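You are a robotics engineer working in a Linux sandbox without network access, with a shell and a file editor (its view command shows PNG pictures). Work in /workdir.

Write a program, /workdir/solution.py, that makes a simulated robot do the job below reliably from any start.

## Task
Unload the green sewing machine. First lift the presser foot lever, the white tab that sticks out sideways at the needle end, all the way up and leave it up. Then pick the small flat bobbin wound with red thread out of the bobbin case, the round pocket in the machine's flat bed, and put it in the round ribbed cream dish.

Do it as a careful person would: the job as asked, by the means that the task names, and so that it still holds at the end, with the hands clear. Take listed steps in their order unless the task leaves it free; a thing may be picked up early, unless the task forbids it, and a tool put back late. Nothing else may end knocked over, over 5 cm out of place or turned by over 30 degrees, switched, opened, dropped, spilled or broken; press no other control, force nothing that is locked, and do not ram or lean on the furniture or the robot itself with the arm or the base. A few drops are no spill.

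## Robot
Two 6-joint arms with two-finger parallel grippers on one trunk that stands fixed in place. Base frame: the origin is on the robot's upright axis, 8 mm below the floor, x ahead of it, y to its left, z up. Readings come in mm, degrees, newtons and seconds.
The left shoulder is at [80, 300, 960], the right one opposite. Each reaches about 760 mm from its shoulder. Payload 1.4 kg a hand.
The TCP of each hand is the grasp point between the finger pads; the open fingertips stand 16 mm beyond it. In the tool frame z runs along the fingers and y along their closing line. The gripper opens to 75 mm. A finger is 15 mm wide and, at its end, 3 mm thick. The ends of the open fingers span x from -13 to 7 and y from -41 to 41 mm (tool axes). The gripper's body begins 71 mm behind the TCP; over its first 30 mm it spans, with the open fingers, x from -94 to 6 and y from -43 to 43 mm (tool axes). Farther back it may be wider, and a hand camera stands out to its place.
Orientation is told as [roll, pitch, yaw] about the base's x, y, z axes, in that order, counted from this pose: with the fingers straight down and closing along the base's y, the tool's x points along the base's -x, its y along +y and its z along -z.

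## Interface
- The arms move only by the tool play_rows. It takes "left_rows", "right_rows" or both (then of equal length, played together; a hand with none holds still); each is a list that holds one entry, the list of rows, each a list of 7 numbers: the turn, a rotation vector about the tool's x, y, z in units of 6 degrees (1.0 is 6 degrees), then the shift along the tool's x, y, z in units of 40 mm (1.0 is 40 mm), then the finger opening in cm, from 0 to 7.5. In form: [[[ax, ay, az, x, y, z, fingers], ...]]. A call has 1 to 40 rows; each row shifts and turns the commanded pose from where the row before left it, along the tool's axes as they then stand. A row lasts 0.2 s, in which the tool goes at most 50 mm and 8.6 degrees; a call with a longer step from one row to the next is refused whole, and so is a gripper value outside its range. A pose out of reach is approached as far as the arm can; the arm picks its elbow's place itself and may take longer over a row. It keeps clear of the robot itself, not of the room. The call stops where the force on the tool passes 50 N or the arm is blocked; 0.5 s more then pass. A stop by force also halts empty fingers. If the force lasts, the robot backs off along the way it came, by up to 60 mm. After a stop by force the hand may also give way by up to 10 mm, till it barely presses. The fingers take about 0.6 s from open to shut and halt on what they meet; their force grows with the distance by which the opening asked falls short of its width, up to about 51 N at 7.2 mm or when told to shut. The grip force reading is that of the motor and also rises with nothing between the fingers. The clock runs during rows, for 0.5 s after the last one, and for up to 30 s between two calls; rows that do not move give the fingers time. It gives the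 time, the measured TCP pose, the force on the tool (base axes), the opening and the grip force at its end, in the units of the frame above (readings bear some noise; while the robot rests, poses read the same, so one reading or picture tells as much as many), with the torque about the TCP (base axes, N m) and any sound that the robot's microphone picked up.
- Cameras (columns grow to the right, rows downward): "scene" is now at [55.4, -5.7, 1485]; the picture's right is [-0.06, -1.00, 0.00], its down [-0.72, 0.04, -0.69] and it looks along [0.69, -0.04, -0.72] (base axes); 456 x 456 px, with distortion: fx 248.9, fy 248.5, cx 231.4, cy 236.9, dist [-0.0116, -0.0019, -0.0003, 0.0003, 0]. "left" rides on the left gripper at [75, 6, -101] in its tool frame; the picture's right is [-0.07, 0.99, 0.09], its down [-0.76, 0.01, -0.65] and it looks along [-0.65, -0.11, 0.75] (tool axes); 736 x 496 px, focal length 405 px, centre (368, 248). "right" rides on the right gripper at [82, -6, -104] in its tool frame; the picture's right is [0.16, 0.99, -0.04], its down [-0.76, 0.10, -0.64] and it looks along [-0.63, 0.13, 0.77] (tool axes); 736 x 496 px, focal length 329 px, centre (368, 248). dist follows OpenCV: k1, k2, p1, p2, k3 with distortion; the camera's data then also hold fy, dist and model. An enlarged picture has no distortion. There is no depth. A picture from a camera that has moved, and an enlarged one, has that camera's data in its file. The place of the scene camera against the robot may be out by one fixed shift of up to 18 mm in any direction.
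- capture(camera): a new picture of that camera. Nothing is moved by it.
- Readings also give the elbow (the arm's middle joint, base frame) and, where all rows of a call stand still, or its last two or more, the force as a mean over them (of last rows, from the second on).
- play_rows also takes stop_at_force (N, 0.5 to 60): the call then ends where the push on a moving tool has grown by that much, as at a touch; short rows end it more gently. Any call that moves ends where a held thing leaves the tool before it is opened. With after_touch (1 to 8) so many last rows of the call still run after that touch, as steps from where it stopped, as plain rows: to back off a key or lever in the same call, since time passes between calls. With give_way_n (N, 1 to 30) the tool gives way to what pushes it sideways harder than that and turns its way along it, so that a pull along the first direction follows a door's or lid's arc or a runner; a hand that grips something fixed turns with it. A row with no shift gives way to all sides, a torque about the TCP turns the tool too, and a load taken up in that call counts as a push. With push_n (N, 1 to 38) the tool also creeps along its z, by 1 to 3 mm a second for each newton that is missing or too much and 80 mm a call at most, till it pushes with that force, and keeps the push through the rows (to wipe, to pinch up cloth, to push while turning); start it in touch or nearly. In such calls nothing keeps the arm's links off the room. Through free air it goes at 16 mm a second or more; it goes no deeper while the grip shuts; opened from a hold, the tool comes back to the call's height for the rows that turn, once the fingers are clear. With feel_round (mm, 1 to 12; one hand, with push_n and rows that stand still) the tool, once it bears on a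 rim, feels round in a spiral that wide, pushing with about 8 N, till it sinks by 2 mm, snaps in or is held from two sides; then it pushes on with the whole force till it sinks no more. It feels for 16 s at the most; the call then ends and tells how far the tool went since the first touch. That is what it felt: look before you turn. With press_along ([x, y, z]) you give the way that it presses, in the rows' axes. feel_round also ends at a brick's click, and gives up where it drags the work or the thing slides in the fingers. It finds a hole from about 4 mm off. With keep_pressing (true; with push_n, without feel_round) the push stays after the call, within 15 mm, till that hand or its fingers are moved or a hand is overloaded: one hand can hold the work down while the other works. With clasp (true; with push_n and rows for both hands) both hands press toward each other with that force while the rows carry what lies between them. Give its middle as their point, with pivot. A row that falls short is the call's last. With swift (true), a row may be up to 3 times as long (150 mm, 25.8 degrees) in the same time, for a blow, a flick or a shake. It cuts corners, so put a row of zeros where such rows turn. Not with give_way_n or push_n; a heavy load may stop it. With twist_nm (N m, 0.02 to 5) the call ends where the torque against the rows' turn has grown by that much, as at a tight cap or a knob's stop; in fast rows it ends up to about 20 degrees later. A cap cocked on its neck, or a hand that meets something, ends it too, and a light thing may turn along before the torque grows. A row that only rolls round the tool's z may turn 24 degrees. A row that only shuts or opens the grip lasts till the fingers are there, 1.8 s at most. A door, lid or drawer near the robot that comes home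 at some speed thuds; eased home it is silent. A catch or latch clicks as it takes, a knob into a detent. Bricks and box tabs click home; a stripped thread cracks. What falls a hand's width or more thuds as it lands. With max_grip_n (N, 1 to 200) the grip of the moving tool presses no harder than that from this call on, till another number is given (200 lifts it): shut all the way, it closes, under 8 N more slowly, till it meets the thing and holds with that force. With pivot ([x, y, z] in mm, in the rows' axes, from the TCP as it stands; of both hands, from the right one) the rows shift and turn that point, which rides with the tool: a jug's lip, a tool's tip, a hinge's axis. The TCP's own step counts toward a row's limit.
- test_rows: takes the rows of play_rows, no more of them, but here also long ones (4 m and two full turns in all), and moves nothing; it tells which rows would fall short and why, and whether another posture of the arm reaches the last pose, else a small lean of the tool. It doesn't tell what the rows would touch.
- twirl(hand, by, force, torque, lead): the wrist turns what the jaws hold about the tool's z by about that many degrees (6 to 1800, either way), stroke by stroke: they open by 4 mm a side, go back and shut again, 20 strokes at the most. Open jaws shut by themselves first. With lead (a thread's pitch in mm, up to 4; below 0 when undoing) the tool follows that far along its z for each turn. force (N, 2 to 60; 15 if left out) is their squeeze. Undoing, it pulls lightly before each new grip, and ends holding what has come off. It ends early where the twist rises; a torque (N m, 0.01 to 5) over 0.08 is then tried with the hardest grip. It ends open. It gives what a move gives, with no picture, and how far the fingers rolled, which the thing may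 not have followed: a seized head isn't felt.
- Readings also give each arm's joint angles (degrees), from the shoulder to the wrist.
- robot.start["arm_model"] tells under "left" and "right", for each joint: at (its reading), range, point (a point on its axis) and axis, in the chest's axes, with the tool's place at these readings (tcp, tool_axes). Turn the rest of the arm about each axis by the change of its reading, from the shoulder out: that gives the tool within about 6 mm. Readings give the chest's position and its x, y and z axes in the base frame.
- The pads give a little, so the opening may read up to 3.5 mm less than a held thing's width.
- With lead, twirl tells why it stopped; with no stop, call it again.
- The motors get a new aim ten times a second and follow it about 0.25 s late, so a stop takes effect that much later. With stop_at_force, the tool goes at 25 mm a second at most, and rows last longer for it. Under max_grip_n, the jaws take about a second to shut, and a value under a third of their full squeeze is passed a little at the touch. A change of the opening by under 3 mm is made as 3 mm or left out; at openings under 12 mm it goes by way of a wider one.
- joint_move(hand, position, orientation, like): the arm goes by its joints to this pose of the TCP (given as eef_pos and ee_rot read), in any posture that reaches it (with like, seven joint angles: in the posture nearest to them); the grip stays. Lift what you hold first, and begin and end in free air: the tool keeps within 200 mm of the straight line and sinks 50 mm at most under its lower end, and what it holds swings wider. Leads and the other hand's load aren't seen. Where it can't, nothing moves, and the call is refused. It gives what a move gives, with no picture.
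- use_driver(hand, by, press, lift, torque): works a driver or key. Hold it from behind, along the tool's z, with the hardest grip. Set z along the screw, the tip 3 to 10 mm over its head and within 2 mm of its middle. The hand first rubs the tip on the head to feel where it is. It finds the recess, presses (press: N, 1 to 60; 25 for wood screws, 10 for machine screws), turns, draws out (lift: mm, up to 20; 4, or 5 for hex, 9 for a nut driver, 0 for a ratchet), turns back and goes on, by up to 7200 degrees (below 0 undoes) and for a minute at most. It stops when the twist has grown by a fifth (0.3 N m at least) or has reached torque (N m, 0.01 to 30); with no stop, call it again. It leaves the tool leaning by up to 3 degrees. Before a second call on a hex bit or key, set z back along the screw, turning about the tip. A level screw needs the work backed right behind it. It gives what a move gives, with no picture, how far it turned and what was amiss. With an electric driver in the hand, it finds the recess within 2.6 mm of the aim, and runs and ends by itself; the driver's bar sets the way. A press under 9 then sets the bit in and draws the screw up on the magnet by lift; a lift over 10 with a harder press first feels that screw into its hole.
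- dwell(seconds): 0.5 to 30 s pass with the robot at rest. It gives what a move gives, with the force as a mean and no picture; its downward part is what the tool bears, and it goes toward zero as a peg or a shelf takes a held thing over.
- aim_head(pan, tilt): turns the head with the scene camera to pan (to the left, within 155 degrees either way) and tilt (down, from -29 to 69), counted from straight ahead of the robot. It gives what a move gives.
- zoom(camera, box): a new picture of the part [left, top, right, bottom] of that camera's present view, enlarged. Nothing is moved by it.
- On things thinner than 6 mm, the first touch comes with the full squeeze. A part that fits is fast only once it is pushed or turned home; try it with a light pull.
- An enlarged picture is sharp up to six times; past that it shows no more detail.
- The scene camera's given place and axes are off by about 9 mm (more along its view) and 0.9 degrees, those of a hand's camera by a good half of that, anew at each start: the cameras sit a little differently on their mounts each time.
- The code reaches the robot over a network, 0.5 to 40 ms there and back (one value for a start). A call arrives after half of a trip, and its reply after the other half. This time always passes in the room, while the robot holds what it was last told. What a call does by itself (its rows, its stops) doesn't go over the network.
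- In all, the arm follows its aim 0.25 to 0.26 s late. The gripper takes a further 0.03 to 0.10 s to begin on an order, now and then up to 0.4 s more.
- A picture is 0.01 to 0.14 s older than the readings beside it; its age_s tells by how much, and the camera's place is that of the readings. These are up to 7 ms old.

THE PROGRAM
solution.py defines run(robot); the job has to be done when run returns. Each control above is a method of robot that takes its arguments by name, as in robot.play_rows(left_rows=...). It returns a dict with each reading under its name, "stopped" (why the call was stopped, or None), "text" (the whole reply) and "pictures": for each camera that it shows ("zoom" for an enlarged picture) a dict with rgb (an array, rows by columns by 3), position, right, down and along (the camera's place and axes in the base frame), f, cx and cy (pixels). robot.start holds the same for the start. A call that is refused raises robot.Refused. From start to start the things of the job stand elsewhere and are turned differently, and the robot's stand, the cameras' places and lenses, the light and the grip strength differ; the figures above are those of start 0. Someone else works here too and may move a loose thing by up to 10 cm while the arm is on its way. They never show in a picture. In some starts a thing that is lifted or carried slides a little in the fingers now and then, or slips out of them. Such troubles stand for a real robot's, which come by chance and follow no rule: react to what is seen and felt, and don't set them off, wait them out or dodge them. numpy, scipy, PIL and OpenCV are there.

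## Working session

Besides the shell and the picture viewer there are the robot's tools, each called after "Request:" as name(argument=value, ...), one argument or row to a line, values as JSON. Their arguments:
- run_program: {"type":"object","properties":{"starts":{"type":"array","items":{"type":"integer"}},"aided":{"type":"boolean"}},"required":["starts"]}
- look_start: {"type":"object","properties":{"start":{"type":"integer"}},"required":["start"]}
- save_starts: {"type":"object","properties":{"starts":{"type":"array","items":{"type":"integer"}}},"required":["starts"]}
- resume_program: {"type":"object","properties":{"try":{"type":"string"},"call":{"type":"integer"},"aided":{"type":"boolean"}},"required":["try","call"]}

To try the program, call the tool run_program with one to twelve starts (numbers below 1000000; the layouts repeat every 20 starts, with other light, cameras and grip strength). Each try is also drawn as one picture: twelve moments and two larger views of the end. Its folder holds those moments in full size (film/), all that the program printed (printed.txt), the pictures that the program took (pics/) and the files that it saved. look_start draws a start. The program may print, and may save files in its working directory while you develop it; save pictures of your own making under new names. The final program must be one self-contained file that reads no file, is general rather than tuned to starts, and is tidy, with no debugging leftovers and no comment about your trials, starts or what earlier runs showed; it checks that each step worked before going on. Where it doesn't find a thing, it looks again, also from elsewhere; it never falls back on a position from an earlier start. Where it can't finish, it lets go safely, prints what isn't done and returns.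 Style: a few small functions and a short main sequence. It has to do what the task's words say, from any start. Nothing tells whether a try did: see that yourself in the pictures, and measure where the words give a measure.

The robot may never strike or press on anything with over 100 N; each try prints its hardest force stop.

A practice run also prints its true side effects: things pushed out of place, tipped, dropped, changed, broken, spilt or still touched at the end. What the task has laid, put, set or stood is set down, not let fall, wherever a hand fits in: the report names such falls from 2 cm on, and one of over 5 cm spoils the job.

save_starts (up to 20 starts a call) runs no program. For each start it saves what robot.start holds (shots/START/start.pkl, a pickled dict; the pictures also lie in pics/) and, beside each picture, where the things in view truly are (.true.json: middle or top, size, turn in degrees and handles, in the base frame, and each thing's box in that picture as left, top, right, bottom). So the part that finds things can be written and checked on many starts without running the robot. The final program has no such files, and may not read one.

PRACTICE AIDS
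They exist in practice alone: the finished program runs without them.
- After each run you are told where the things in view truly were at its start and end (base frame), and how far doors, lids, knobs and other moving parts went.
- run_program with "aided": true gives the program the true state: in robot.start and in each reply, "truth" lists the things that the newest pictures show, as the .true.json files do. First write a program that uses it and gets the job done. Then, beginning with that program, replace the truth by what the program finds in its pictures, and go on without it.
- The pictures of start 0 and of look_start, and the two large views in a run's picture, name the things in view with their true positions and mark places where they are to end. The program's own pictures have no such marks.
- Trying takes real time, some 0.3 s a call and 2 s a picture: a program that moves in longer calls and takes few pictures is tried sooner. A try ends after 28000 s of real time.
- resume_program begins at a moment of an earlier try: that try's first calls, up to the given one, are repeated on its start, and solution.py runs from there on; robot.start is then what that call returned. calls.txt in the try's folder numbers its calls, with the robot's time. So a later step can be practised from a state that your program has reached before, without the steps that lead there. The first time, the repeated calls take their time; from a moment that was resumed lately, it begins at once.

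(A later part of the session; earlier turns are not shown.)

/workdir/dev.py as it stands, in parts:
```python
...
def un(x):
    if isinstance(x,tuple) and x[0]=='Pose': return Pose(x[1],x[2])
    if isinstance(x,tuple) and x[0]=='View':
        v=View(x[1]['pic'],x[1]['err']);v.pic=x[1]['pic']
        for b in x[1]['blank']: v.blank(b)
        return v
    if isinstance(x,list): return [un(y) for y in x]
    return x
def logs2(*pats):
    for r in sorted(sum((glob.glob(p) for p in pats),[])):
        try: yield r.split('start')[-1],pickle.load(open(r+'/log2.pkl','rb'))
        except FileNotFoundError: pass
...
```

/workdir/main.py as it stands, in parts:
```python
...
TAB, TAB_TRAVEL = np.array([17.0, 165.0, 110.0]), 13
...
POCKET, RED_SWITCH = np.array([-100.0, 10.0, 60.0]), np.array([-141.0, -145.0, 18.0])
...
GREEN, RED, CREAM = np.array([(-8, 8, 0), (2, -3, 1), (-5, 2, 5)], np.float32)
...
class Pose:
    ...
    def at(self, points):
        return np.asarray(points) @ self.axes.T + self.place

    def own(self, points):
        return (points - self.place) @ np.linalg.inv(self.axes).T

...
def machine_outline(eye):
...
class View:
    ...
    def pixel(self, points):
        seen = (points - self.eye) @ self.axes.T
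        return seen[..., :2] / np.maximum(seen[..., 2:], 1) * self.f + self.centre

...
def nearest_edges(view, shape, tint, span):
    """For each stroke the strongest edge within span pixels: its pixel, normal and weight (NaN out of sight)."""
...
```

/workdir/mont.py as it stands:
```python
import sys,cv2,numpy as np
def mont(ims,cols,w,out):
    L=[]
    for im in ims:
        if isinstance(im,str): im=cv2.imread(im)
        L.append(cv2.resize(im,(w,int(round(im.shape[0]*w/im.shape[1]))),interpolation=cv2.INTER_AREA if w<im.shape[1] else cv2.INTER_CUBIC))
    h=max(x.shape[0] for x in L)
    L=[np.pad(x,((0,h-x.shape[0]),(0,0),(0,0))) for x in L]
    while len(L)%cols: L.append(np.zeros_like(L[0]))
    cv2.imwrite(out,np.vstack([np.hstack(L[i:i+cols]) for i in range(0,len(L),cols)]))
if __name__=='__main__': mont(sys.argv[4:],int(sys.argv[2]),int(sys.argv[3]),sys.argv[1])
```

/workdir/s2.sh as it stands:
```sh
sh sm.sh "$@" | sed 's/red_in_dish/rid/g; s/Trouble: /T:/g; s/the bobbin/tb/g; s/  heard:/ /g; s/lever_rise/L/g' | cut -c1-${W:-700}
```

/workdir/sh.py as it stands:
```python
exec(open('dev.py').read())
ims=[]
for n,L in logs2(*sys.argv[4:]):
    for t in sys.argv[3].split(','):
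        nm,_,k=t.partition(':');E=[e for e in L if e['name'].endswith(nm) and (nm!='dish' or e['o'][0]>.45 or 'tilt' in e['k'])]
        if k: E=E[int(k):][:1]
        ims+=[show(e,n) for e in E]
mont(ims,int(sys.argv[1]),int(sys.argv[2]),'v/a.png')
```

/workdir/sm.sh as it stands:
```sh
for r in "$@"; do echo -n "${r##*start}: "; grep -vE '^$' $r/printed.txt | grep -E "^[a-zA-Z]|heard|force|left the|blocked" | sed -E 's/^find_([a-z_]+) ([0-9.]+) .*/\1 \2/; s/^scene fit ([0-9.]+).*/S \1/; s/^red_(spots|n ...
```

Request:
run_program(
  starts=[112,142,160,167,173,178],
)

```text
start 112: the program ran to its end; ended at 151 s after 99 calls; force stops 0; side effects: none; picture: runs/022_start112/film.png
truly, at the start (base frame, mm): presser foot lever middle [762.0, 432.0, 882.0], slid to 13.2 (shut 0.0, open 13.0); ramekin middle [628.0, 227.0, 806.0], turned 113.0 degrees; stiff leather strap middle [599.0, 456.0, 783.0], turned -57.0 degrees
truly, at the end (base frame, mm): presser foot lever middle [762.0, 432.0, 895.0], slid to 0.1 (shut 0.0, open 13.0); wound bobbin middle [580.0, 283.0, 796.0], turned 135.0 degrees; ramekin middle [583.0, 286.0, 806.0], turned 113.0 degrees; stiff leather strap middle [599.0, 456.0, 783.0], turned -57.0 degrees
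truly, parts that move: presser foot lever slides from 0 (shut) to 13 (open) mm: 13.2 at the start, -0 to 13.2 on the way, 0.1 at the end; sewing run key slides from 0 (shut) to 3 (open) mm: -0 at the start, -0 to -0 on the way, -0 at the end; stitch length dial turns from 0 (shut) to 120 (open) degrees: 0 at the start, 0 to 0 on the way, 0 at the end; hand wheel turns from 0 (shut) to 360 (open) degrees: -0 at the start, -0 to -0 on the way, -0 at the end; needle bar slides from 0 (shut) to 19 (open) mm: -0 at the start, -0 to -0 on the way, -0 at the end; sewing machine switch slides from 0 (shut) to 22 (open) mm: -0 at the start, -0 to -0 on the way, -0 at the end; bobbin winder switch slides from 0 (shut) to 22 (open) mm: 0 at the start, 0 to 0 on the way, 0 at the end; left craft sideboard door turns from 0 (shut) to 100 (open) degrees: 0 at the start, 0 to 0 on the way, 0 at the end

start 142: the program ran to its end; ended at 286 s after 188 calls; force stops 0; side effects: ramekin was pushed out of place; plant small was pushed out of place; picture: runs/022_start142/film.png
truly, at the start (base frame, mm): presser foot lever middle [456.0, 456.0, 873.0], slid to 13.2 (shut 0.0, open 13.0); wound bobbin middle [580.0, 334.0, 833.0], turned 177.0 degrees; ramekin middle [516.0, 189.0, 797.0], turned 12.0 degrees; stiff leather strap middle [289.0, 371.0, 775.0], turned -50.0 degrees; sewing machine middle [596.0, 433.0, 909.0], turned -3.0 degrees; potted money plant middle [266.0, 612.0, 898.0], turned -3.0 degrees; sewing machine switch middle [732.0, 283.0, 791.0], slid to -0.0 (shut 0.0, open 22.0); hand wheel middle [799.0, 441.0, 978.0], turned to -0.0 degrees (shut 0.0, open 360.0)
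truly, at the end (base frame, mm): presser foot lever middle [478.0, 459.0, 886.0], slid to 0.0 (shut 0.0, open 13.0); wound bobbin middle [472.0, 241.0, 779.0], turned 94.0 degrees; ramekin middle [582.0, 257.0, 797.0], turned -30.0 degrees; stiff leather strap middle [289.0, 371.0, 775.0], turned -50.0 degrees; potted money plant middle [391.0, 642.0, 899.0], turned 134.0 degrees; sewing run key middle [584.0, 401.0, 993.0], slid to -0.0 (shut 0.0, open 3.0); sewing machine middle [617.0, 432.0, 909.0], turned -5.0 degrees; book middle [-54.0, 636.0, 754.0], turned -5.0 degrees; book middle [-55.0, 636.0, 720.0], turned -3.0 degrees; book middle [-54.0, 636.0, 694.0], turned -5.0 degrees
truly, parts that move: presser foot lever slides from 0 (shut) to 13 (open) mm: 13.2 at the start, -0 to 13.2 on the way, 0 at the end; sewing machine switch slides from 0 (shut) to 22 (open) mm: -0 at the start, -0 to -0 on the way, -0 at the end; hand wheel turns from 0 (shut) to 360 (open) degrees: -0 at the start, -0 to -0 on the way, -0 at the end; needle bar slides from 0 (shut) to 19 (open) mm: -0 at the start, -0 to -0 on the way, -0 at the end; stitch length dial turns from 0 (shut) to 120 (open) degrees: 0 at the start, 0 to 0 on the way, 0 at the end; bobbin winder switch slides from 0 (shut) to 22 (open) mm: 0 at the start, 0 to 0 on the way, 0 at the end; sewing run key slides from 0 (shut) to 3 (open) mm: -0 at the start, -0 to -0 on the way, -0 at the end; left craft sideboard door turns from 0 (shut) to 100 (open) degrees: 18.2 at the start, 18.2 to 18.2 on the way, 18.2 at the end

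start 160: the program ran to its end; ended at 132 s after 91 calls; force stops 0; side effects: none; picture: runs/022_start160/film.png
truly, at the start (base frame, mm): presser foot lever middle [781.0, -22.0, 888.0], slid to 13.2 (shut 0.0, open 13.0); ramekin middle [530.0, -101.0, 811.0], turned 142.0 degrees; empty bobbin middle [549.0, -473.0, 794.0], turned -88.0 degrees; sewing machine switch middle [636.0, -314.0, 806.0], slid to -0.0 (shut 0.0, open 22.0); full bobbin middle [551.0, -523.0, 794.0], turned -88.0 degrees; thread spool middle [630.0, -504.0, 810.0], turned -88.0 degrees; stiff leather strap middle [660.0, 144.0, 789.0], turned -63.0 degrees; stitch length dial middle [733.0, -305.0, 913.0], turned to 0.0 degrees (shut 0.0, open 120.0); thread spool middle [632.0, -549.0, 810.0], turned -88.0 degrees; sewing run key middle [737.0, -135.0, 1008.0], slid to -0.0 (shut 0.0, open 3.0); sewing machine middle [772.0, -164.0, 924.0], turned -88.0 degrees; hand wheel middle [800.0, -365.0, 993.0], turned to -0.0 degrees (shut 0.0, open 360.0)
truly, at the end (base frame, mm): presser foot lever middle [782.0, -23.0, 901.0], slid to 0.0 (shut 0.0, open 13.0); wound bobbin middle [527.0, -99.0, 802.0], turned 111.0 degrees; ramekin middle [530.0, -101.0, 811.0], turned 142.0 degrees; stiff leather strap middle [660.0, 144.0, 789.0], turned -63.0 degrees; empty bobbin middle [549.0, -473.0, 794.0], turned -88.0 degrees; thread spool middle [628.0, -459.0, 810.0], turned -88.0 degrees; thread spool middle [630.0, -504.0, 810.0], turned -88.0 degrees; thread spool middle [632.0, -549.0, 810.0], turned -88.0 degrees
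truly, parts that move: presser foot lever slides from 0 (shut) to 13 (open) mm: 13.2 at the start, 0 to 13.2 on the way, 0 at the end; sewing machine switch slides from 0 (shut) to 22 (open) mm: -0 at the start, -0 to -0 on the way, -0 at the end; stitch length dial turns from 0 (shut) to 120 (open) degrees: 0 at the start, 0 to 0 on the way, 0 at the end; sewing run key slides from 0 (shut) to 3 (open) mm: -0 at the start, -0 to -0 on the way, -0 at the end; hand wheel turns from 0 (shut) to 360 (open) degrees: -0 at the start, -0 to -0 on the way, 0 at the end; bobbin winder switch slides from 0 (shut) to 22 (open) mm: 0 at the start, 0 to 0 on the way, 0 at the end; needle bar slides from 0 (shut) to 19 (open) mm: -0 at the start, -0 to -0 on the way, -0 at the end; desk fan speed dial turns from 0 (shut) to 120 (open) degrees: 0 at the start, 0 to 0 on the way, 0 at the end

start 167: the program ran to its end; ended at 128 s after 98 calls; force stops 0; side effects: none; picture: runs/022_start167/film.png
truly, at the start (base frame, mm): presser foot lever middle [729.0, 25.0, 884.0], slid to 13.2 (shut 0.0, open 13.0); wound bobbin middle [744.0, -148.0, 844.0], turned 136.0 degrees; ramekin middle [558.0, -185.0, 805.0], turned 160.0 degrees; book middle [455.0, 492.0, 772.0], turned -45.0 degrees; book middle [454.0, 492.0, 735.0], turned -43.0 degrees; stiff leather strap middle [486.0, 97.0, 785.0], turned -38.0 degrees; book middle [455.0, 492.0, 708.0], turned -45.0 degrees; book middle [453.0, 493.0, 679.0], turned -43.0 degrees; potted money plant middle [648.0, 224.0, 909.0], turned -55.0 degrees
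truly, at the end (base frame, mm): presser foot lever middle [733.0, 28.0, 897.0], slid to 0.0 (shut 0.0, open 13.0); wound bobbin middle [554.0, -185.0, 797.0], turned 99.0 degrees; ramekin middle [558.0, -185.0, 805.0], turned 160.0 degrees; book middle [455.0, 492.0, 772.0], turned -45.0 degrees; book middle [454.0, 492.0, 735.0], turned -43.0 degrees; stiff leather strap middle [486.0, 97.0, 785.0], turned -38.0 degrees; book middle [455.0, 492.0, 708.0], turned -45.0 degrees; book middle [453.0, 493.0, 679.0], turned -43.0 degrees; potted money plant middle [648.0, 224.0, 909.0], turned -55.0 degrees
truly, parts that move: presser foot lever slides from 0 (shut) to 13 (open) mm: 13.2 at the start, -0 to 13.2 on the way, 0 at the end; sewing machine switch slides from 0 (shut) to 22 (open) mm: -0 at the start, -0 to -0 on the way, -0 at the end; sewing run key slides from 0 (shut) to 3 (open) mm: -0 at the start, -0 to -0 on the way, -0 at the end; stitch length dial turns from 0 (shut) to 120 (open) degrees: 0 at the start, 0 to 0 on the way, 0 at the end; hand wheel turns from 0 (shut) to 360 (open) degrees: -0 at the start, -0 to -0 on the way, -0 at the end; needle bar slides from 0 (shut) to 19 (open) mm: -0 at the start, -0 to -0 on the way, -0 at the end; bobbin winder switch slides from 0 (shut) to 22 (open) mm: 0 at the start, 0 to 0 on the way, 0 at the end; left craft sideboard door turns from 0 (shut) to 100 (open) degrees: 0 at the start, 0 to 0 on the way, 0 at the end

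start 173: the program ran to its end; ended at 150 s after 105 calls; force stops 0; side effects: none; picture: runs/022_start173/film.png
truly, at the start (base frame, mm): presser foot lever middle [444.0, 479.0, 876.0], slid to 13.2 (shut 0.0, open 13.0); wound bobbin middle [574.0, 363.0, 836.0], turned 179.0 degrees; ramekin middle [351.0, 208.0, 799.0], turned 116.0 degrees; needle bar middle [481.0, 459.0, 890.0], slid to -0.0 (shut 0.0, open 19.0); stiff leather strap middle [244.0, 346.0, 778.0], turned -50.0 degrees; sewing machine middle [585.0, 463.0, 912.0], turned -1.0 degrees; potted money plant middle [196.0, 646.0, 902.0], turned 56.0 degrees; hand wheel middle [787.0, 480.0, 981.0], turned to -0.0 degrees (shut 0.0, open 360.0)
truly, at the end (base frame, mm): presser foot lever middle [445.0, 481.0, 890.0], slid to 0.0 (shut 0.0, open 13.0); wound bobbin middle [358.0, 203.0, 790.0], turned 103.0 degrees; ramekin middle [354.0, 207.0, 799.0], turned 116.0 degrees; stiff leather strap middle [244.0, 346.0, 778.0], turned -50.0 degrees; potted money plant middle [196.0, 646.0, 902.0], turned 56.0 degrees; sewing run key middle [555.0, 431.0, 996.0], slid to -0.0 (shut 0.0, open 3.0); sewing machine middle [586.0, 464.0, 912.0], turned -1.0 degrees; book middle [-73.0, 635.0, 762.0], turned -2.0 degrees; book middle [-75.0, 635.0, 726.0], turned 0.0 degrees
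truly, parts that move: presser foot lever slides from 0 (shut) to 13 (open) mm: 13.2 at the start, -0 to 13.2 on the way, 0 at the end; needle bar slides from 0 (shut) to 19 (open) mm: -0 at the start, -0 to -0 on the way, -0 at the end; hand wheel turns from 0 (shut) to 360 (open) degrees: -0 at the start, -0 to -0 on the way, -0 at the end; sewing machine switch slides from 0 (shut) to 22 (open) mm: -0 at the start, -0 to -0 on the way, -0 at the end; bobbin winder switch slides from 0 (shut) to 22 (open) mm: 0 at the start, 0 to 0 on the way, 0 at the end; sewing run key slides from 0 (shut) to 3 (open) mm: -0 at the start, -0 to -0 on the way, -0 at the end; stitch length dial turns from 0 (shut) to 120 (open) degrees: 0 at the start, 0 to 0 on the way, 0 at the end; left craft sideboard door turns from 0 (shut) to 100 (open) degrees: 0 at the start, 0 to 0 on the way, 0 at the end

start 178: the program ran to its end; ended at 148 s after 116 calls; force stops 0; side effects: none; picture: runs/022_start178/film.png
truly, at the start (base frame, mm): presser foot lever middle [631.0, 148.0, 875.0], slid to 13.2 (shut 0.0, open 13.0); wound bobbin middle [656.0, -24.0, 835.0], turned 140.0 degrees; ramekin middle [346.0, 22.0, 798.0], turned -125.0 degrees; potted money plant middle [559.0, 366.0, 900.0], turned -56.0 degrees; stiff leather strap middle [456.0, 130.0, 776.0], turned -17.0 degrees; needle bar middle [646.0, 109.0, 888.0], slid to -0.0 (shut 0.0, open 19.0); book middle [331.0, 598.0, 759.0], turned -41.0 degrees; book middle [330.0, 599.0, 724.0], turned -40.0 degrees; book middle [331.0, 598.0, 697.0], turned -42.0 degrees; book middle [329.0, 600.0, 669.0], turned -40.0 degrees; sewing run key middle [684.0, 40.0, 994.0], slid to -0.0 (shut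 0.0, open 3.0); empty bobbin middle [805.0, -327.0, 780.0], turned -40.0 degrees; thread spool middle [817.0, -216.0, 797.0], turned -57.0 degrees; sewing machine middle [729.0, 46.0, 910.0], turned -40.0 degrees; book middle [205.0, 667.0, 1051.0], turned -40.0 degrees
truly, at the end (base frame, mm): presser foot lever middle [632.0, 149.0, 888.0], slid to 0.0 (shut 0.0, open 13.0); wound bobbin middle [343.0, 22.0, 789.0], turned 56.0 degrees; ramekin middle [347.0, 22.0, 798.0], turned -125.0 degrees; potted money plant middle [559.0, 366.0, 900.0], turned -56.0 degrees; stiff leather strap middle [456.0, 130.0, 776.0], turned -17.0 degrees; needle bar middle [647.0, 110.0, 888.0], slid to -0.0 (shut 0.0, open 19.0); book middle [331.0, 598.0, 759.0], turned -41.0 degrees; book middle [330.0, 599.0, 724.0], turned -40.0 degrees; book middle [331.0, 598.0, 697.0], turned -42.0 degrees; book middle [329.0, 600.0, 669.0], turned -40.0 degrees; sewing run key middle [685.0, 41.0, 994.0], slid to -0.0 (shut 0.0, open 3.0); empty bobbin middle [805.0, -327.0, 780.0], turned -40.0 degrees; thread spool middle [817.0, -216.0, 797.0], turned -57.0 degrees; sewing machine middle [730.0, 46.0, 910.0], turned -41.0 degrees; book middle [205.0, 667.0, 1051.0], turned -40.0 degrees
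truly, parts that move: presser foot lever slides from 0 (shut) to 13 (open) mm: 13.2 at the start, -0 to 13.2 on the way, 0 at the end; needle bar slides from 0 (shut) to 19 (open) mm: -0 at the start, -0 to -0 on the way, -0 at the end; sewing run key slides from 0 (shut) to 3 (open) mm: -0 at the start, -0 to -0 on the way, -0 at the end; sewing machine switch slides from 0 (shut) to 22 (open) mm: -0 at the start, -0 to -0 on the way, -0 at the end; stitch length dial turns from 0 (shut) to 120 (open) degrees: 0 at the start, 0 to 0 on the way, 0 at the end; hand wheel turns from 0 (shut) to 360 (open) degrees: -0 at the start, -0 to -0 on the way, 0 at the end; bobbin winder switch slides from 0 (shut) to 22 (open) mm: 0 at the start, 0 to 0 on the way, 0 at the end; left craft sideboard door turns from 0 (shut) to 100 (open) degrees: 0 at the start, 0 to 0 on the way, 0 at the end
```

```bash
cd /workdir && W=520 sh s2.sh runs/022_start{112,173,178}; grep -v '^$' runs/022_start142/printed.txt | awk '/TESTDROP/{f=1} f' | grep -v "find_machine 0" | sed 's/ up \[.*//' | cut -c1-130 | head -90
```

```text
112: S.91 scene_dish.99 [628.6,224.6,780.8] up [-0.0,0.0] yaw 40.6 [94.7,48.4] f.92 m.85 m.81 #18 w32.8 click m.87 L 11.5 S.9 scene_dish.94 [631.6,223.5,784.6] up [-0.0,0.0] yaw 40.6 [94.7,48.3] m.78 b.84 b.74 b.56 TESTDROP.69 T:test drop S.9 scene_dish.97 [626.7,221.6,783.0] up [-0.0,0.0] yaw 40.6 [94.7,48.4] rid.0 rid.0 rid.0 m.78 d.77 rid.0 m.84 d.56 rid.0 m.75 d.81 rid.0 m.72 b.54 b.0 b.0 d.86 d.83 d.9 rid 1.0 
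173: S.6 S.71 scene_dish.96 [350.3,195.4,762.6] up [0.0,0.0] yaw 88.8 [86.5,44.0] f.94 m.97 m.94 #22 w36.7 click m.92 L 12.0 S.7 scene_dish.96 [350.4,207.6,773.8] up [0.0,0.0] yaw 88.5 [86.4,44.0] m.83 b.64 b.68 b.73 TESTDROP.25 #53 w39.6 thud T:test drop S.7 scene_dish.96 [348.2,209.4,774.6] up [0.0,0.0] yaw 88.4 [86.4,44.0] rid.0 m.93 b.75 b.61 b.7 b.84 b.86 b.81 d.82 d.76 d.78 rid 1.0 
178: S.88 scene_dish.88 [337.7,-3.2,762.7] up [-0.0,-0.0] yaw 49.2 [88.8,46.2] f.98 m.97 m.9 #17 w37.8 click m.9 L 12.0 S.9 scene_dish.88 [343.7,20.5,774.6] up [-0.0,-0.0] yaw 49.0 [88.9,46.2] m.87 b.85 b.84 b.85 TESTDROP.32 #51 w39.9 thud T:test drop S.86 scene_dish.88 [346.3,28.0,777.3] up [-0.0,-0.0] yaw 49.0 [88.7,46.4] rid.0 m.94 b.83 b.0 b.0 T:tb is not in the fingers S.85 scene_dish.9 [347.0,30.3,776.6] up [-0.0,-0.0] yaw 48.9 [88.8,46.4] rid.0 m.93 b.82 b.87 b.83 d.87 d.85 d.68 rid 1.0 
TESTDROP 0.4
  #50 69.0 l _travel/carry_to_dish [565.1,284.0,902.1] e [1.1,0.2,-2.4] w 19.6 
  #51 70.7 l _travel/carry_to_dish [531.3,235.2,901.6] e [0.3,-0.0,-2.0] w 39.6  heard:thud
  #52 71.9 l fingers/_travel [531.3,235.5,901.6] e [0.3,0.3,-2.0] w 0.0 
Trouble: test drop
  #53 77.5 l send_home/survey [243.9,367.6,896.9] e [-0.1,0.6,-1.3] w 0.0 
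scene fit 0.77 [596.7,432.1,771.6]
scene_dish 0.98 [512.5,188.5,771.6]
red_in_dish 0.0
red_spots [[-151.6,-306.6,5.0],[-236.3,-348.2,5.0],[-175.2,38.9,5.0]]
  #61 88.3 l travel/_travel [541.5,247.2,869.3] e [-0.9,-0.7,0.3] w 40.0 
find_machine_near 0.6 [586.0,248.7,743.2]
find_bobbin 0.45 [560.9,247.5,723.3]
  #65 94.5 l line/reach [558.1,248.2,788.3] e [-2.6,0.4,29.9] w 40.2 
  #66 95.4 l reach/hover_over_bobbin [558.4,247.6,787.3] e [-2.3,-0.2,28.9] w 40.3 
  #67 96.3 l reach/hover_over_bobbin [558.4,249.6,785.9] e [-2.3,1.8,27.5] w 40.5 
  #68 97.3 l reach/hover_over_bobbin [556.8,248.6,781.1] e [-3.9,0.8,22.7] w 40.5 
find_bobbin 0.0 [569.0,249.5,712.1]
  #71 100.0 l line/reach [558.1,247.9,787.9] e [-2.6,0.1,39.5] w 40.2 
  #72 100.9 l reach/straddle_bobbin [558.1,248.5,786.4] e [-2.6,0.7,38.0] w 40.5 
  #73 101.8 l reach/straddle_bobbin [556.8,248.9,780.4] e [-3.9,1.1,32.0] w 40.5 
  #74 102.8 l reach/straddle_bobbin [555.0,249.3,777.8] e [-5.7,1.5,29.4] w 40.7 
  #75 104.7 l line/straddle_bobbin [558.0,248.1,787.3] e [-2.7,0.3,50.9] w 40.3 
find_bobbin 0.0 [567.4,257.7,726.3]
  #78 107.2 l fingers/pick_bobbin [554.7,245.9,787.0] e [-6.0,-1.9,50.6] w 0.0 
  #79 109.0 l line/rise [555.1,246.7,789.1] e [-5.6,-1.1,17.7] w 0.0 
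Trouble: the bobbin is not in the fingers
  #80 117.4 l send_home/survey [243.5,366.1,897.9] e [-0.5,-0.9,-0.3] w 0.0 
scene fit 0.76 [627.1,423.5,746.5]
scene_dish 0.99 [534.4,166.3,746.5]
red_in_dish 0.0
red_spots [[-151.2,-306.3,5.0],[-236.3,-348.4,5.0],[-174.8,41.0,5.0]]
  #88 128.8 l travel/_travel [567.1,237.0,845.7] e [-0.6,0.7,1.6] w 40.0 
find_machine_near 0.7 [615.0,256.4,760.7]
find_bobbin 0.0 [623.6,256.4,744.1]
  #92 134.7 l line/reach [612.9,254.9,850.6] e [0.9,-0.1,2.2] w 40.0 
  #93 135.6 l reach/pick_bobbin [608.2,255.8,844.4] e [-3.8,0.8,-4.0] w 40.0 
  #94 136.6 l reach/pick_bobbin [611.9,255.0,851.2] e [-0.1,-0.0,2.8] w 40.0 
  #95 137.5 l reach/pick_bobbin [611.9,255.1,849.2] e [-0.1,0.1,0.8] w 40.0 
find_bobbin 0.0 [612.1,247.1,766.6]
Trouble: the bobbin was not found
  #98 146.7 l send_home/survey [243.4,366.1,897.0] e [-0.6,-0.9,-1.2] w 40.0 
scene fit 0.75 [657.8,426.8,753.5]
scene_dish 0.97 [565.4,169.4,753.5]
red_in_dish 0.0
red_spots [[-151.5,-306.5,5.0],[-236.5,-348.5,5.0],[-203.5,121.2,5.0]]
  #106 154.7 l travel/_travel [495.8,216.4,846.3] e [-3.3,0.8,0.2] w 40.0 
find_machine_near 0.64 [568.9,257.7,727.5]
find_bobbin 0.0 [578.8,256.7,711.7]
  #110 160.2 l line/reach [574.4,253.9,831.3] e [11.4,-3.5,17.0] w 40.0 
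  #111 161.1 l reach/pick_bobbin [574.8,254.1,830.5] e [11.8,-3.3,16.2] w 40.0 
  #112 162.1 l reach/pick_bobbin [575.8,255.4,829.7] e [12.8,-2.0,15.4] w 40.0 
  #113 163.0 l reach/pick_bobbin [576.0,255.6,828.9] e [13.0,-1.8,14.6] w 40.0 
find_bobbin 0.0 [568.9,257.7,727.5]
Trouble: the bobbin was not found
  #116 169.0 l send_home/survey [241.8,365.7,896.0] e [-2.2,-1.3,-2.2] w 40.0 
scene fit 0.49 [683.2,420.5,792.5]
scene_dish 0.32 [1276.4,530.6,792.5]
red_in_dish 0.0
red_spots []
red_in_dish 0.0
red_spots []
red_in_dish 0.0
red_spots [[135.3,104.6,5.0],[196.3,-151.9,5.0]]
  #128 180.7 l travel/_travel [653.7,596.3,888.2] e [-1.5,4.9,2.1] w 60.1  the left forearm leant on something,up to 5 N:
  #129 181.5 l travel/_travel [653.7,596.3,888.3] e [-1.5,4.9,2.2] w 60.1  the left forearm leant on something,up to 5 N:
find_machine_near 0.4 [805.5,601.8,773.2]
find_dish 0.28 [786.1,605.6,817.4]
red_spots []
  #131 186.8 l travel/_travel [649.3,663.4,896.9] e [-5.0,15.5,14.8] w 60.1  the left forearm leant on something,up to 13 N:
find_machine_near 0.64 [735.1,679.8,767.4]
find_dish 0.41 [741.4,750.1,798.0]
red_spots []
  #133 194.7 l travel/_travel [570.8,594.6,940.2] e [-3.8,41.7,11.9] w 60.1  the left forearm leant on something,up to 5 N:
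find_machine_near 0.46 [666.5,520.4,819.2]
find_dish 0.2 [707.2,617.1,844.7]
red_spots []
  #135 202.9 l travel/_travel [666.0,649.1,859.9] e [1.0,0.8,7.0] w 40.0 
Trouble: the hand did not get where it was sent
  #136 211.3 l send_home/survey [243.1,366.3,896.3] e [-0.9,-0.7,-1.9] w 40.0  the left forearm leant on something,up to 18 N:
scene fit 0.77 [713.2,444.4,731.0]
scene_dish 1.0 [652.5,215.8,731.0]
red_in_dish 0.0
red_spots [[-143.8,-289.0,5.0],[-227.8,-333.7,5.0],[-207.8,136.5,5.0]]
  #144 221.2 l travel/_travel [548.8,221.2,837.1] e [3.2,-1.1,9.8] w 40.0 
find_machine_near 0.44 [515.4,261.8,749.0]
find_bobbin 0.0 [554.5,246.4,743.7]
  #148 225.3 l line/reach [561.5,246.2,837.6] e [6.0,-3.3,13.6] w 40.0 
  #149 226.2 l reach/pick_bobbin [561.4,246.5,836.7] e [5.9,-3.0,12.7] w 39.9 
  #150 227.2 l reach/pick_bobbin [560.9,246.9,836.0] e [5.4,-2.6,12.0] w 39.9 
```

View /workdir/runs/022_start142/film.png

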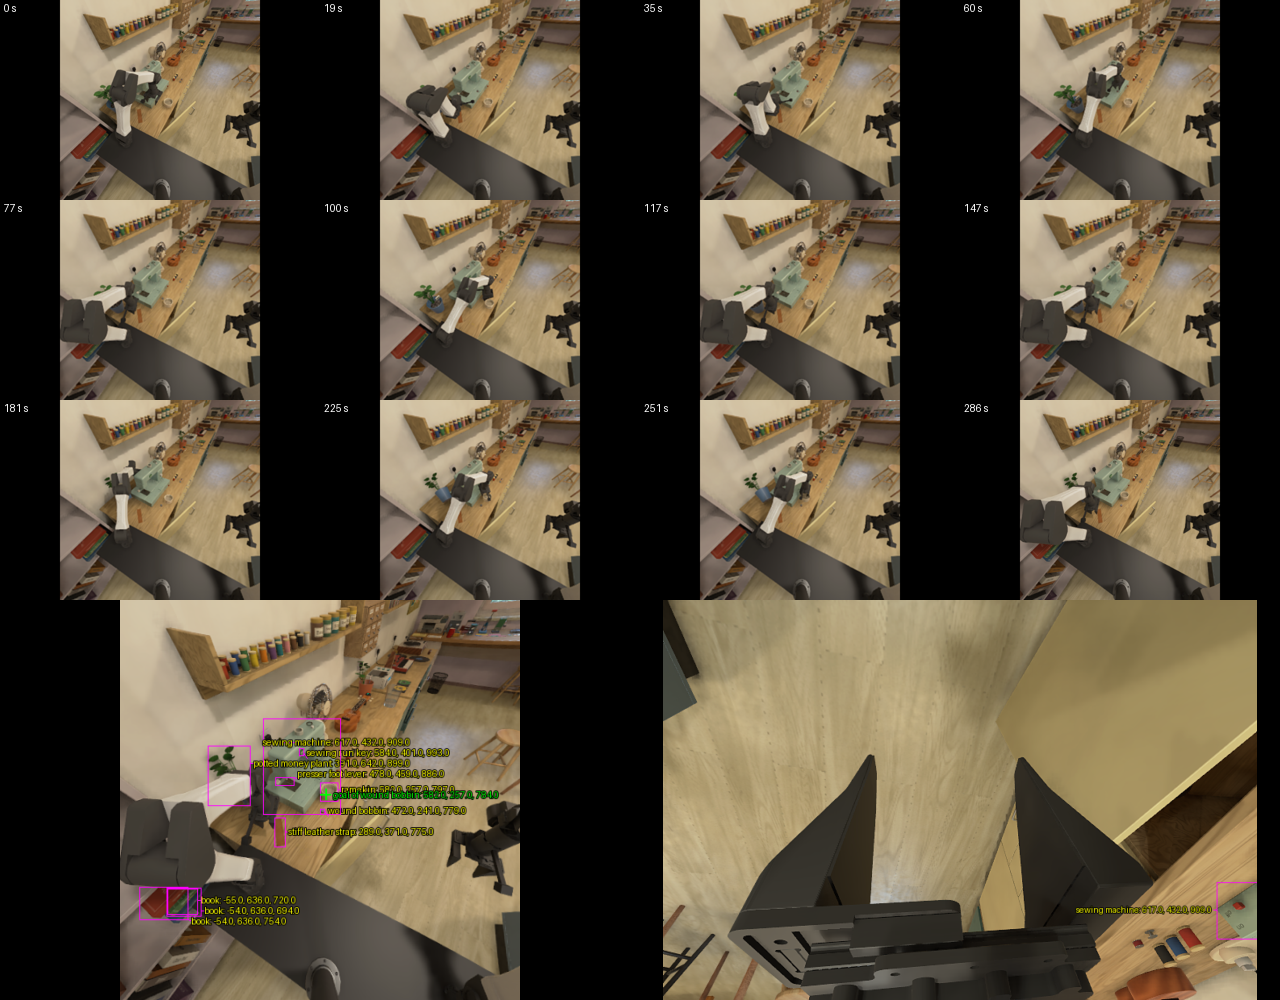

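```bash
cd /workdir && python sh.py 3 640 machine_near:4,find_bobbin:3,machine_near:5,find_bobbin:6,machine_near:6,find_bobbin:8 runs/022_start142; grep "find_machine_near" runs/022_start142/printed.txt | head -7
```

```text
find_machine_near 0.88 [435.8,456.9,877.1] up [2.7,-0.7] yaw 85.9 
find_machine_near 0.88 [437.2,463.1,875.8] up [3.2,-0.3] yaw 86.2 
find_machine_near 0.93 [436.9,458.2,876.4] up [2.8,-0.3] yaw 85.8 
find_machine_near 0.79 [578.9,335.7,832.2] up [1.5,-1.3] yaw 85.3 
find_machine_near 0.6 [586.0,248.7,743.2] up [-0.2,0.2] yaw 85.4 
find_machine_near 0.7 [615.0,256.4,760.7] up [3.1,-1.8] yaw 85.0 
find_machine_near 0.64 [568.9,257.7,727.5] up [-3.6,-4.3] yaw 83.0 
```

View /workdir/v/a.png

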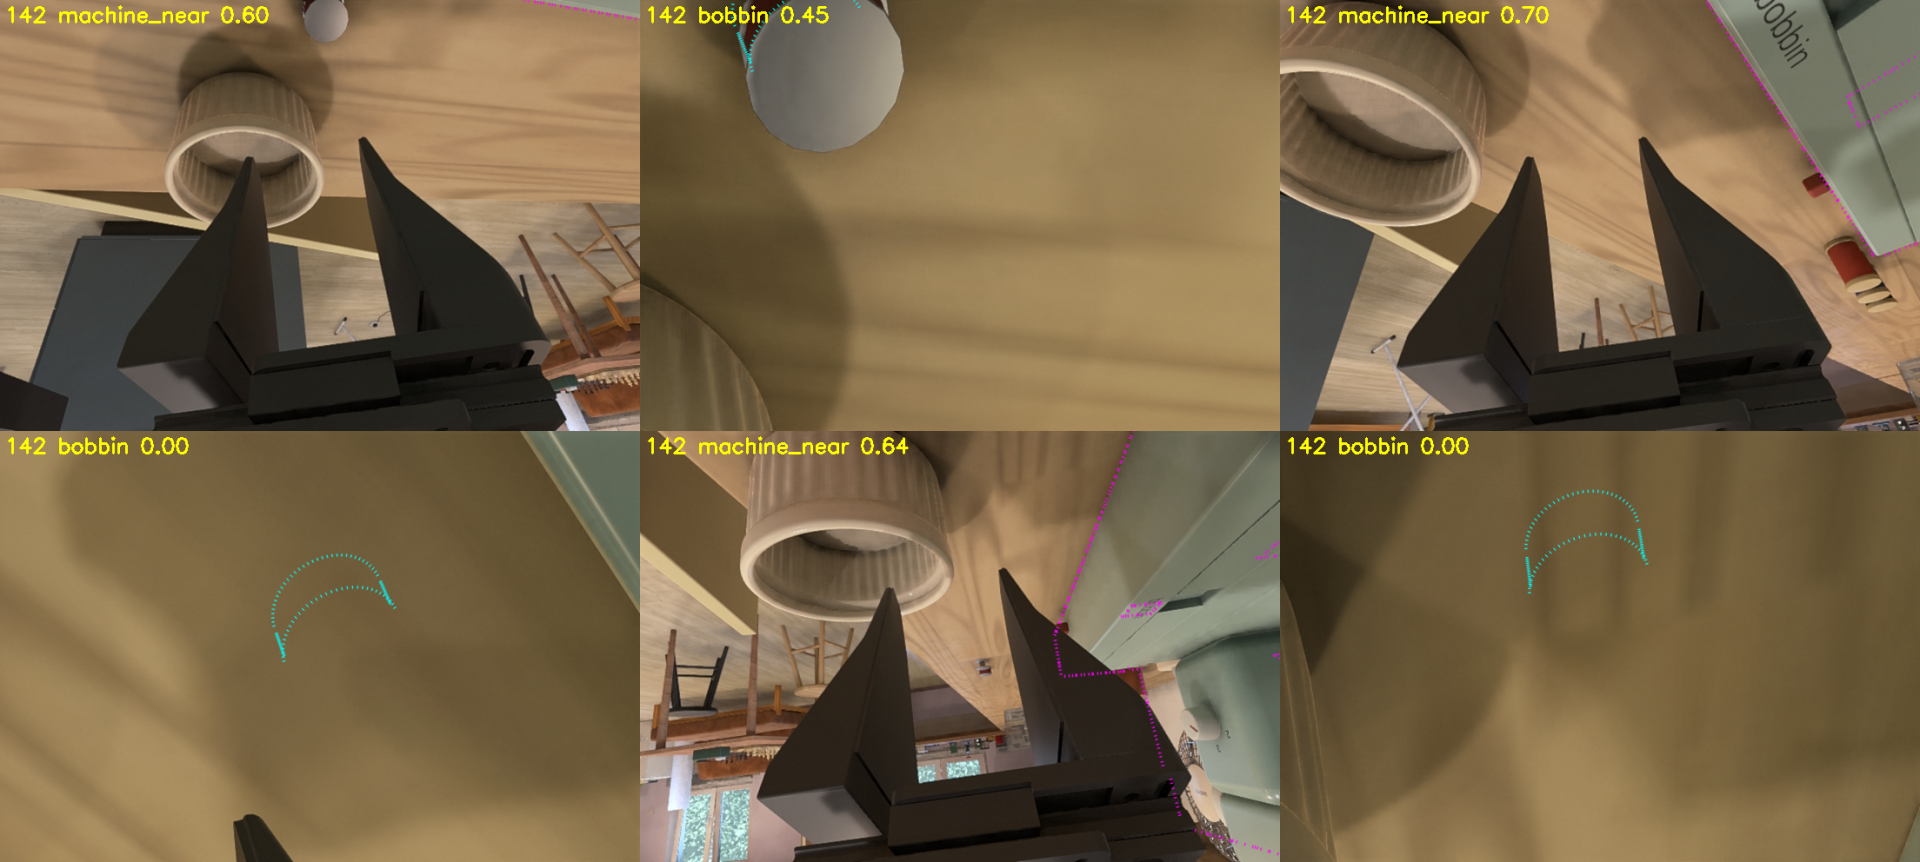

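```bash
cd /workdir && cat > t39.py <<'E'
exec(open('dev.py').read())
R={'tab':[],'pocket':[],'other':[]}
for s,L in logs2('runs/01[34589]_*','runs/02[02]_*'):
    for i,e in enumerate(L):
        if e['name']!='find_machine_near': continue
        v,g,spot=un(e['a']);sc,M=un(e['o']);shape=machine_outline(M.own(v.eye))
        if len(shape)<20: continue
        n=np.isfinite(nearest_edges(v,M.at(shape),GREEN,3)[2]).sum()
        nx=[x for x in L[i+1:i+4] if x['name']=='find_bobbin'];d=np.nan;row=np.nan
        if nx and nx[0]['o'][0]>.55: P=un(nx[0]['o'])[1].place;d=np.linalg.norm(P-M.at(spot));row=v.pixel(P)[1]
        k='tab' if np.allclose(spot,TAB) else 'pocket' if np.linalg.norm(spot-POCKET)<20 else 'other'
        R[k].append((int(sc*max(n,40)),n,round(sc,2),d,np.linalg.norm(M.at(spot)-g.at(spot)),row,s))
for k,r in R.items():
    r.sort();print(k,len(r),'min row',np.sort([x[5] for x in r])[:6],'max shift',np.sort([x[4] for x in r])[-5:])
    print(' ; '.join(f'{x[6]}: {x[0]}/{x[1]} d{x[3]:.0f} s{x[4]:.0f}' for x in r[:(6 if k=='tab' else 14 if k=='pocket' else 45)]))
E
python t39.py; cat t21.py
```

```text
tab 169 min row [nan nan nan nan nan nan] max shift [38.9 41.4 52.9 53.  66.1]
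167: 135/167 dnan s30 ; 140: 137/232 dnan s20 ; 140: 155/204 dnan s12 ; 55: 162/223 dnan s27 ; 67: 168/232 dnan s12 ; 132: 168/255 dnan s39
pocket 77 min row [43.3 48.9 49.3 52.4 61.7 64. ] max shift [27.3 39.4 43.4 46.8 47.1]
142: 119/154 d1 s11 ; 136: 119/159 d2 s4 ; 142: 122/155 d1 s12 ; 56: 137/169 d4 s24 ; 56: 140/177 d5 s24 ; 56: 155/185 d1 s1 ; 121: 156/189 d1 s8 ; 112: 165/221 dnan s10 ; 110: 167/203 d13 s19 ; 62: 171/207 dnan s23 ; 62: 185/214 d3 s6 ; 62: 186/219 d10 s1 ; 110: 196/261 d3 s43 ; 53: 198/252 d4 s15
other 83 min row [ 92.4 103.8 104.  106.1 109.6 113.7] max shift [53.6 53.8 56.5 57.3 61.2]
142: 24/23 dnan s54 ; 112: 76/91 dnan s29 ; 142: 77/121 dnan s61 ; 142: 85/192 dnan s15 ; 56: 86/145 d15 s23 ; 142: 87/136 dnan s50 ; 142: 90/130 dnan s42 ; 142: 102/233 dnan s45 ; 142: 103/287 dnan s57 ; 107: 115/147 dnan s47 ; 142: 116/289 dnan s48 ; 107: 117/150 dnan s43 ; 107: 119/149 dnan s24 ; 121: 119/161 d36 s13 ; 110: 121/133 dnan s28 ; 107: 123/152 dnan s54 ; 110: 123/155 d34 s33 ; 107: 124/154 dnan s56 ; 107: 125/153 dnan s26 ; 112: 125/161 dnan s19 ; 56: 125/248 dnan s42 ; 110: 134/178 d7 s16 ; 121: 135/172 dnan s26 ; 112: 136/278 dnan s7 ; 48: 138/141 dnan s18 ; 112: 139/282 dnan s5 ; 103: 144/178 d6 s10 ; 56: 145/275 dnan s41 ; 107: 146/179 dnan s47 ; 56: 147/281 dnan s42 ; 56: 148/278 dnan s41 ; 107: 149/179 dnan s47 ; 56: 149/279 dnan s42 ; 56: 151/289 dnan s39 ; 107: 152/182 dnan s46 ; 110: 154/161 dnan s30 ; 107: 155/188 dnan s32 ; 107: 159/191 dnan s43 ; 56: 160/295 dnan s42 ; 107: 163/196 dnan s31 ; 112: 172/239 dnan s2 ; 110: 186/194 dnan s12 ; 77: 186/234 d6 s16 ; 53: 200/253 d8 s18 ; 48: 211/215 d12 s16
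exec(open('dev.py').read())
def yl(M,T):
    z=T.axes[:,2]@M.axes;return int(bearing(z)),int(round(np.degrees(np.arccos(-z[2]))))
for i in (0,2,4,6,7,12,14,16,19):
    M=tpose(i);d=truth(i);r=d['ramekin'];D=Pose(M.own(np.r_[r['centre'][:2],M.place[2]]),np.eye(3));o=f'{i:2}'
    for spot in ((-147,20,6),(-152,20,6),(-165,80,6),D.place+(0,-57,6),D.place+(57,0,6)):
        s,T,side=best((*plan_grip(sd,M,np.array(spot),PINCH,D),sd) for sd in ARM_BASE)
        s2,T2,side2=best((*plan_grip(sd,M,np.array(spot),PINCH._replace(shunned=[T.axes]),D),sd) for sd in ARM_BASE)
        g=gaps(side,joints_for(side,T),M,D);g2=gaps(side2,joints_for(side2,T2),M,D)
        o+=f' | {side[0]}{yl(M,T)} g{int(g.min())}@{g.argmin()} {side2[0]}{yl(M,T2)} g{int(g2.min())}'.replace(', ',',')
    print(o)
```

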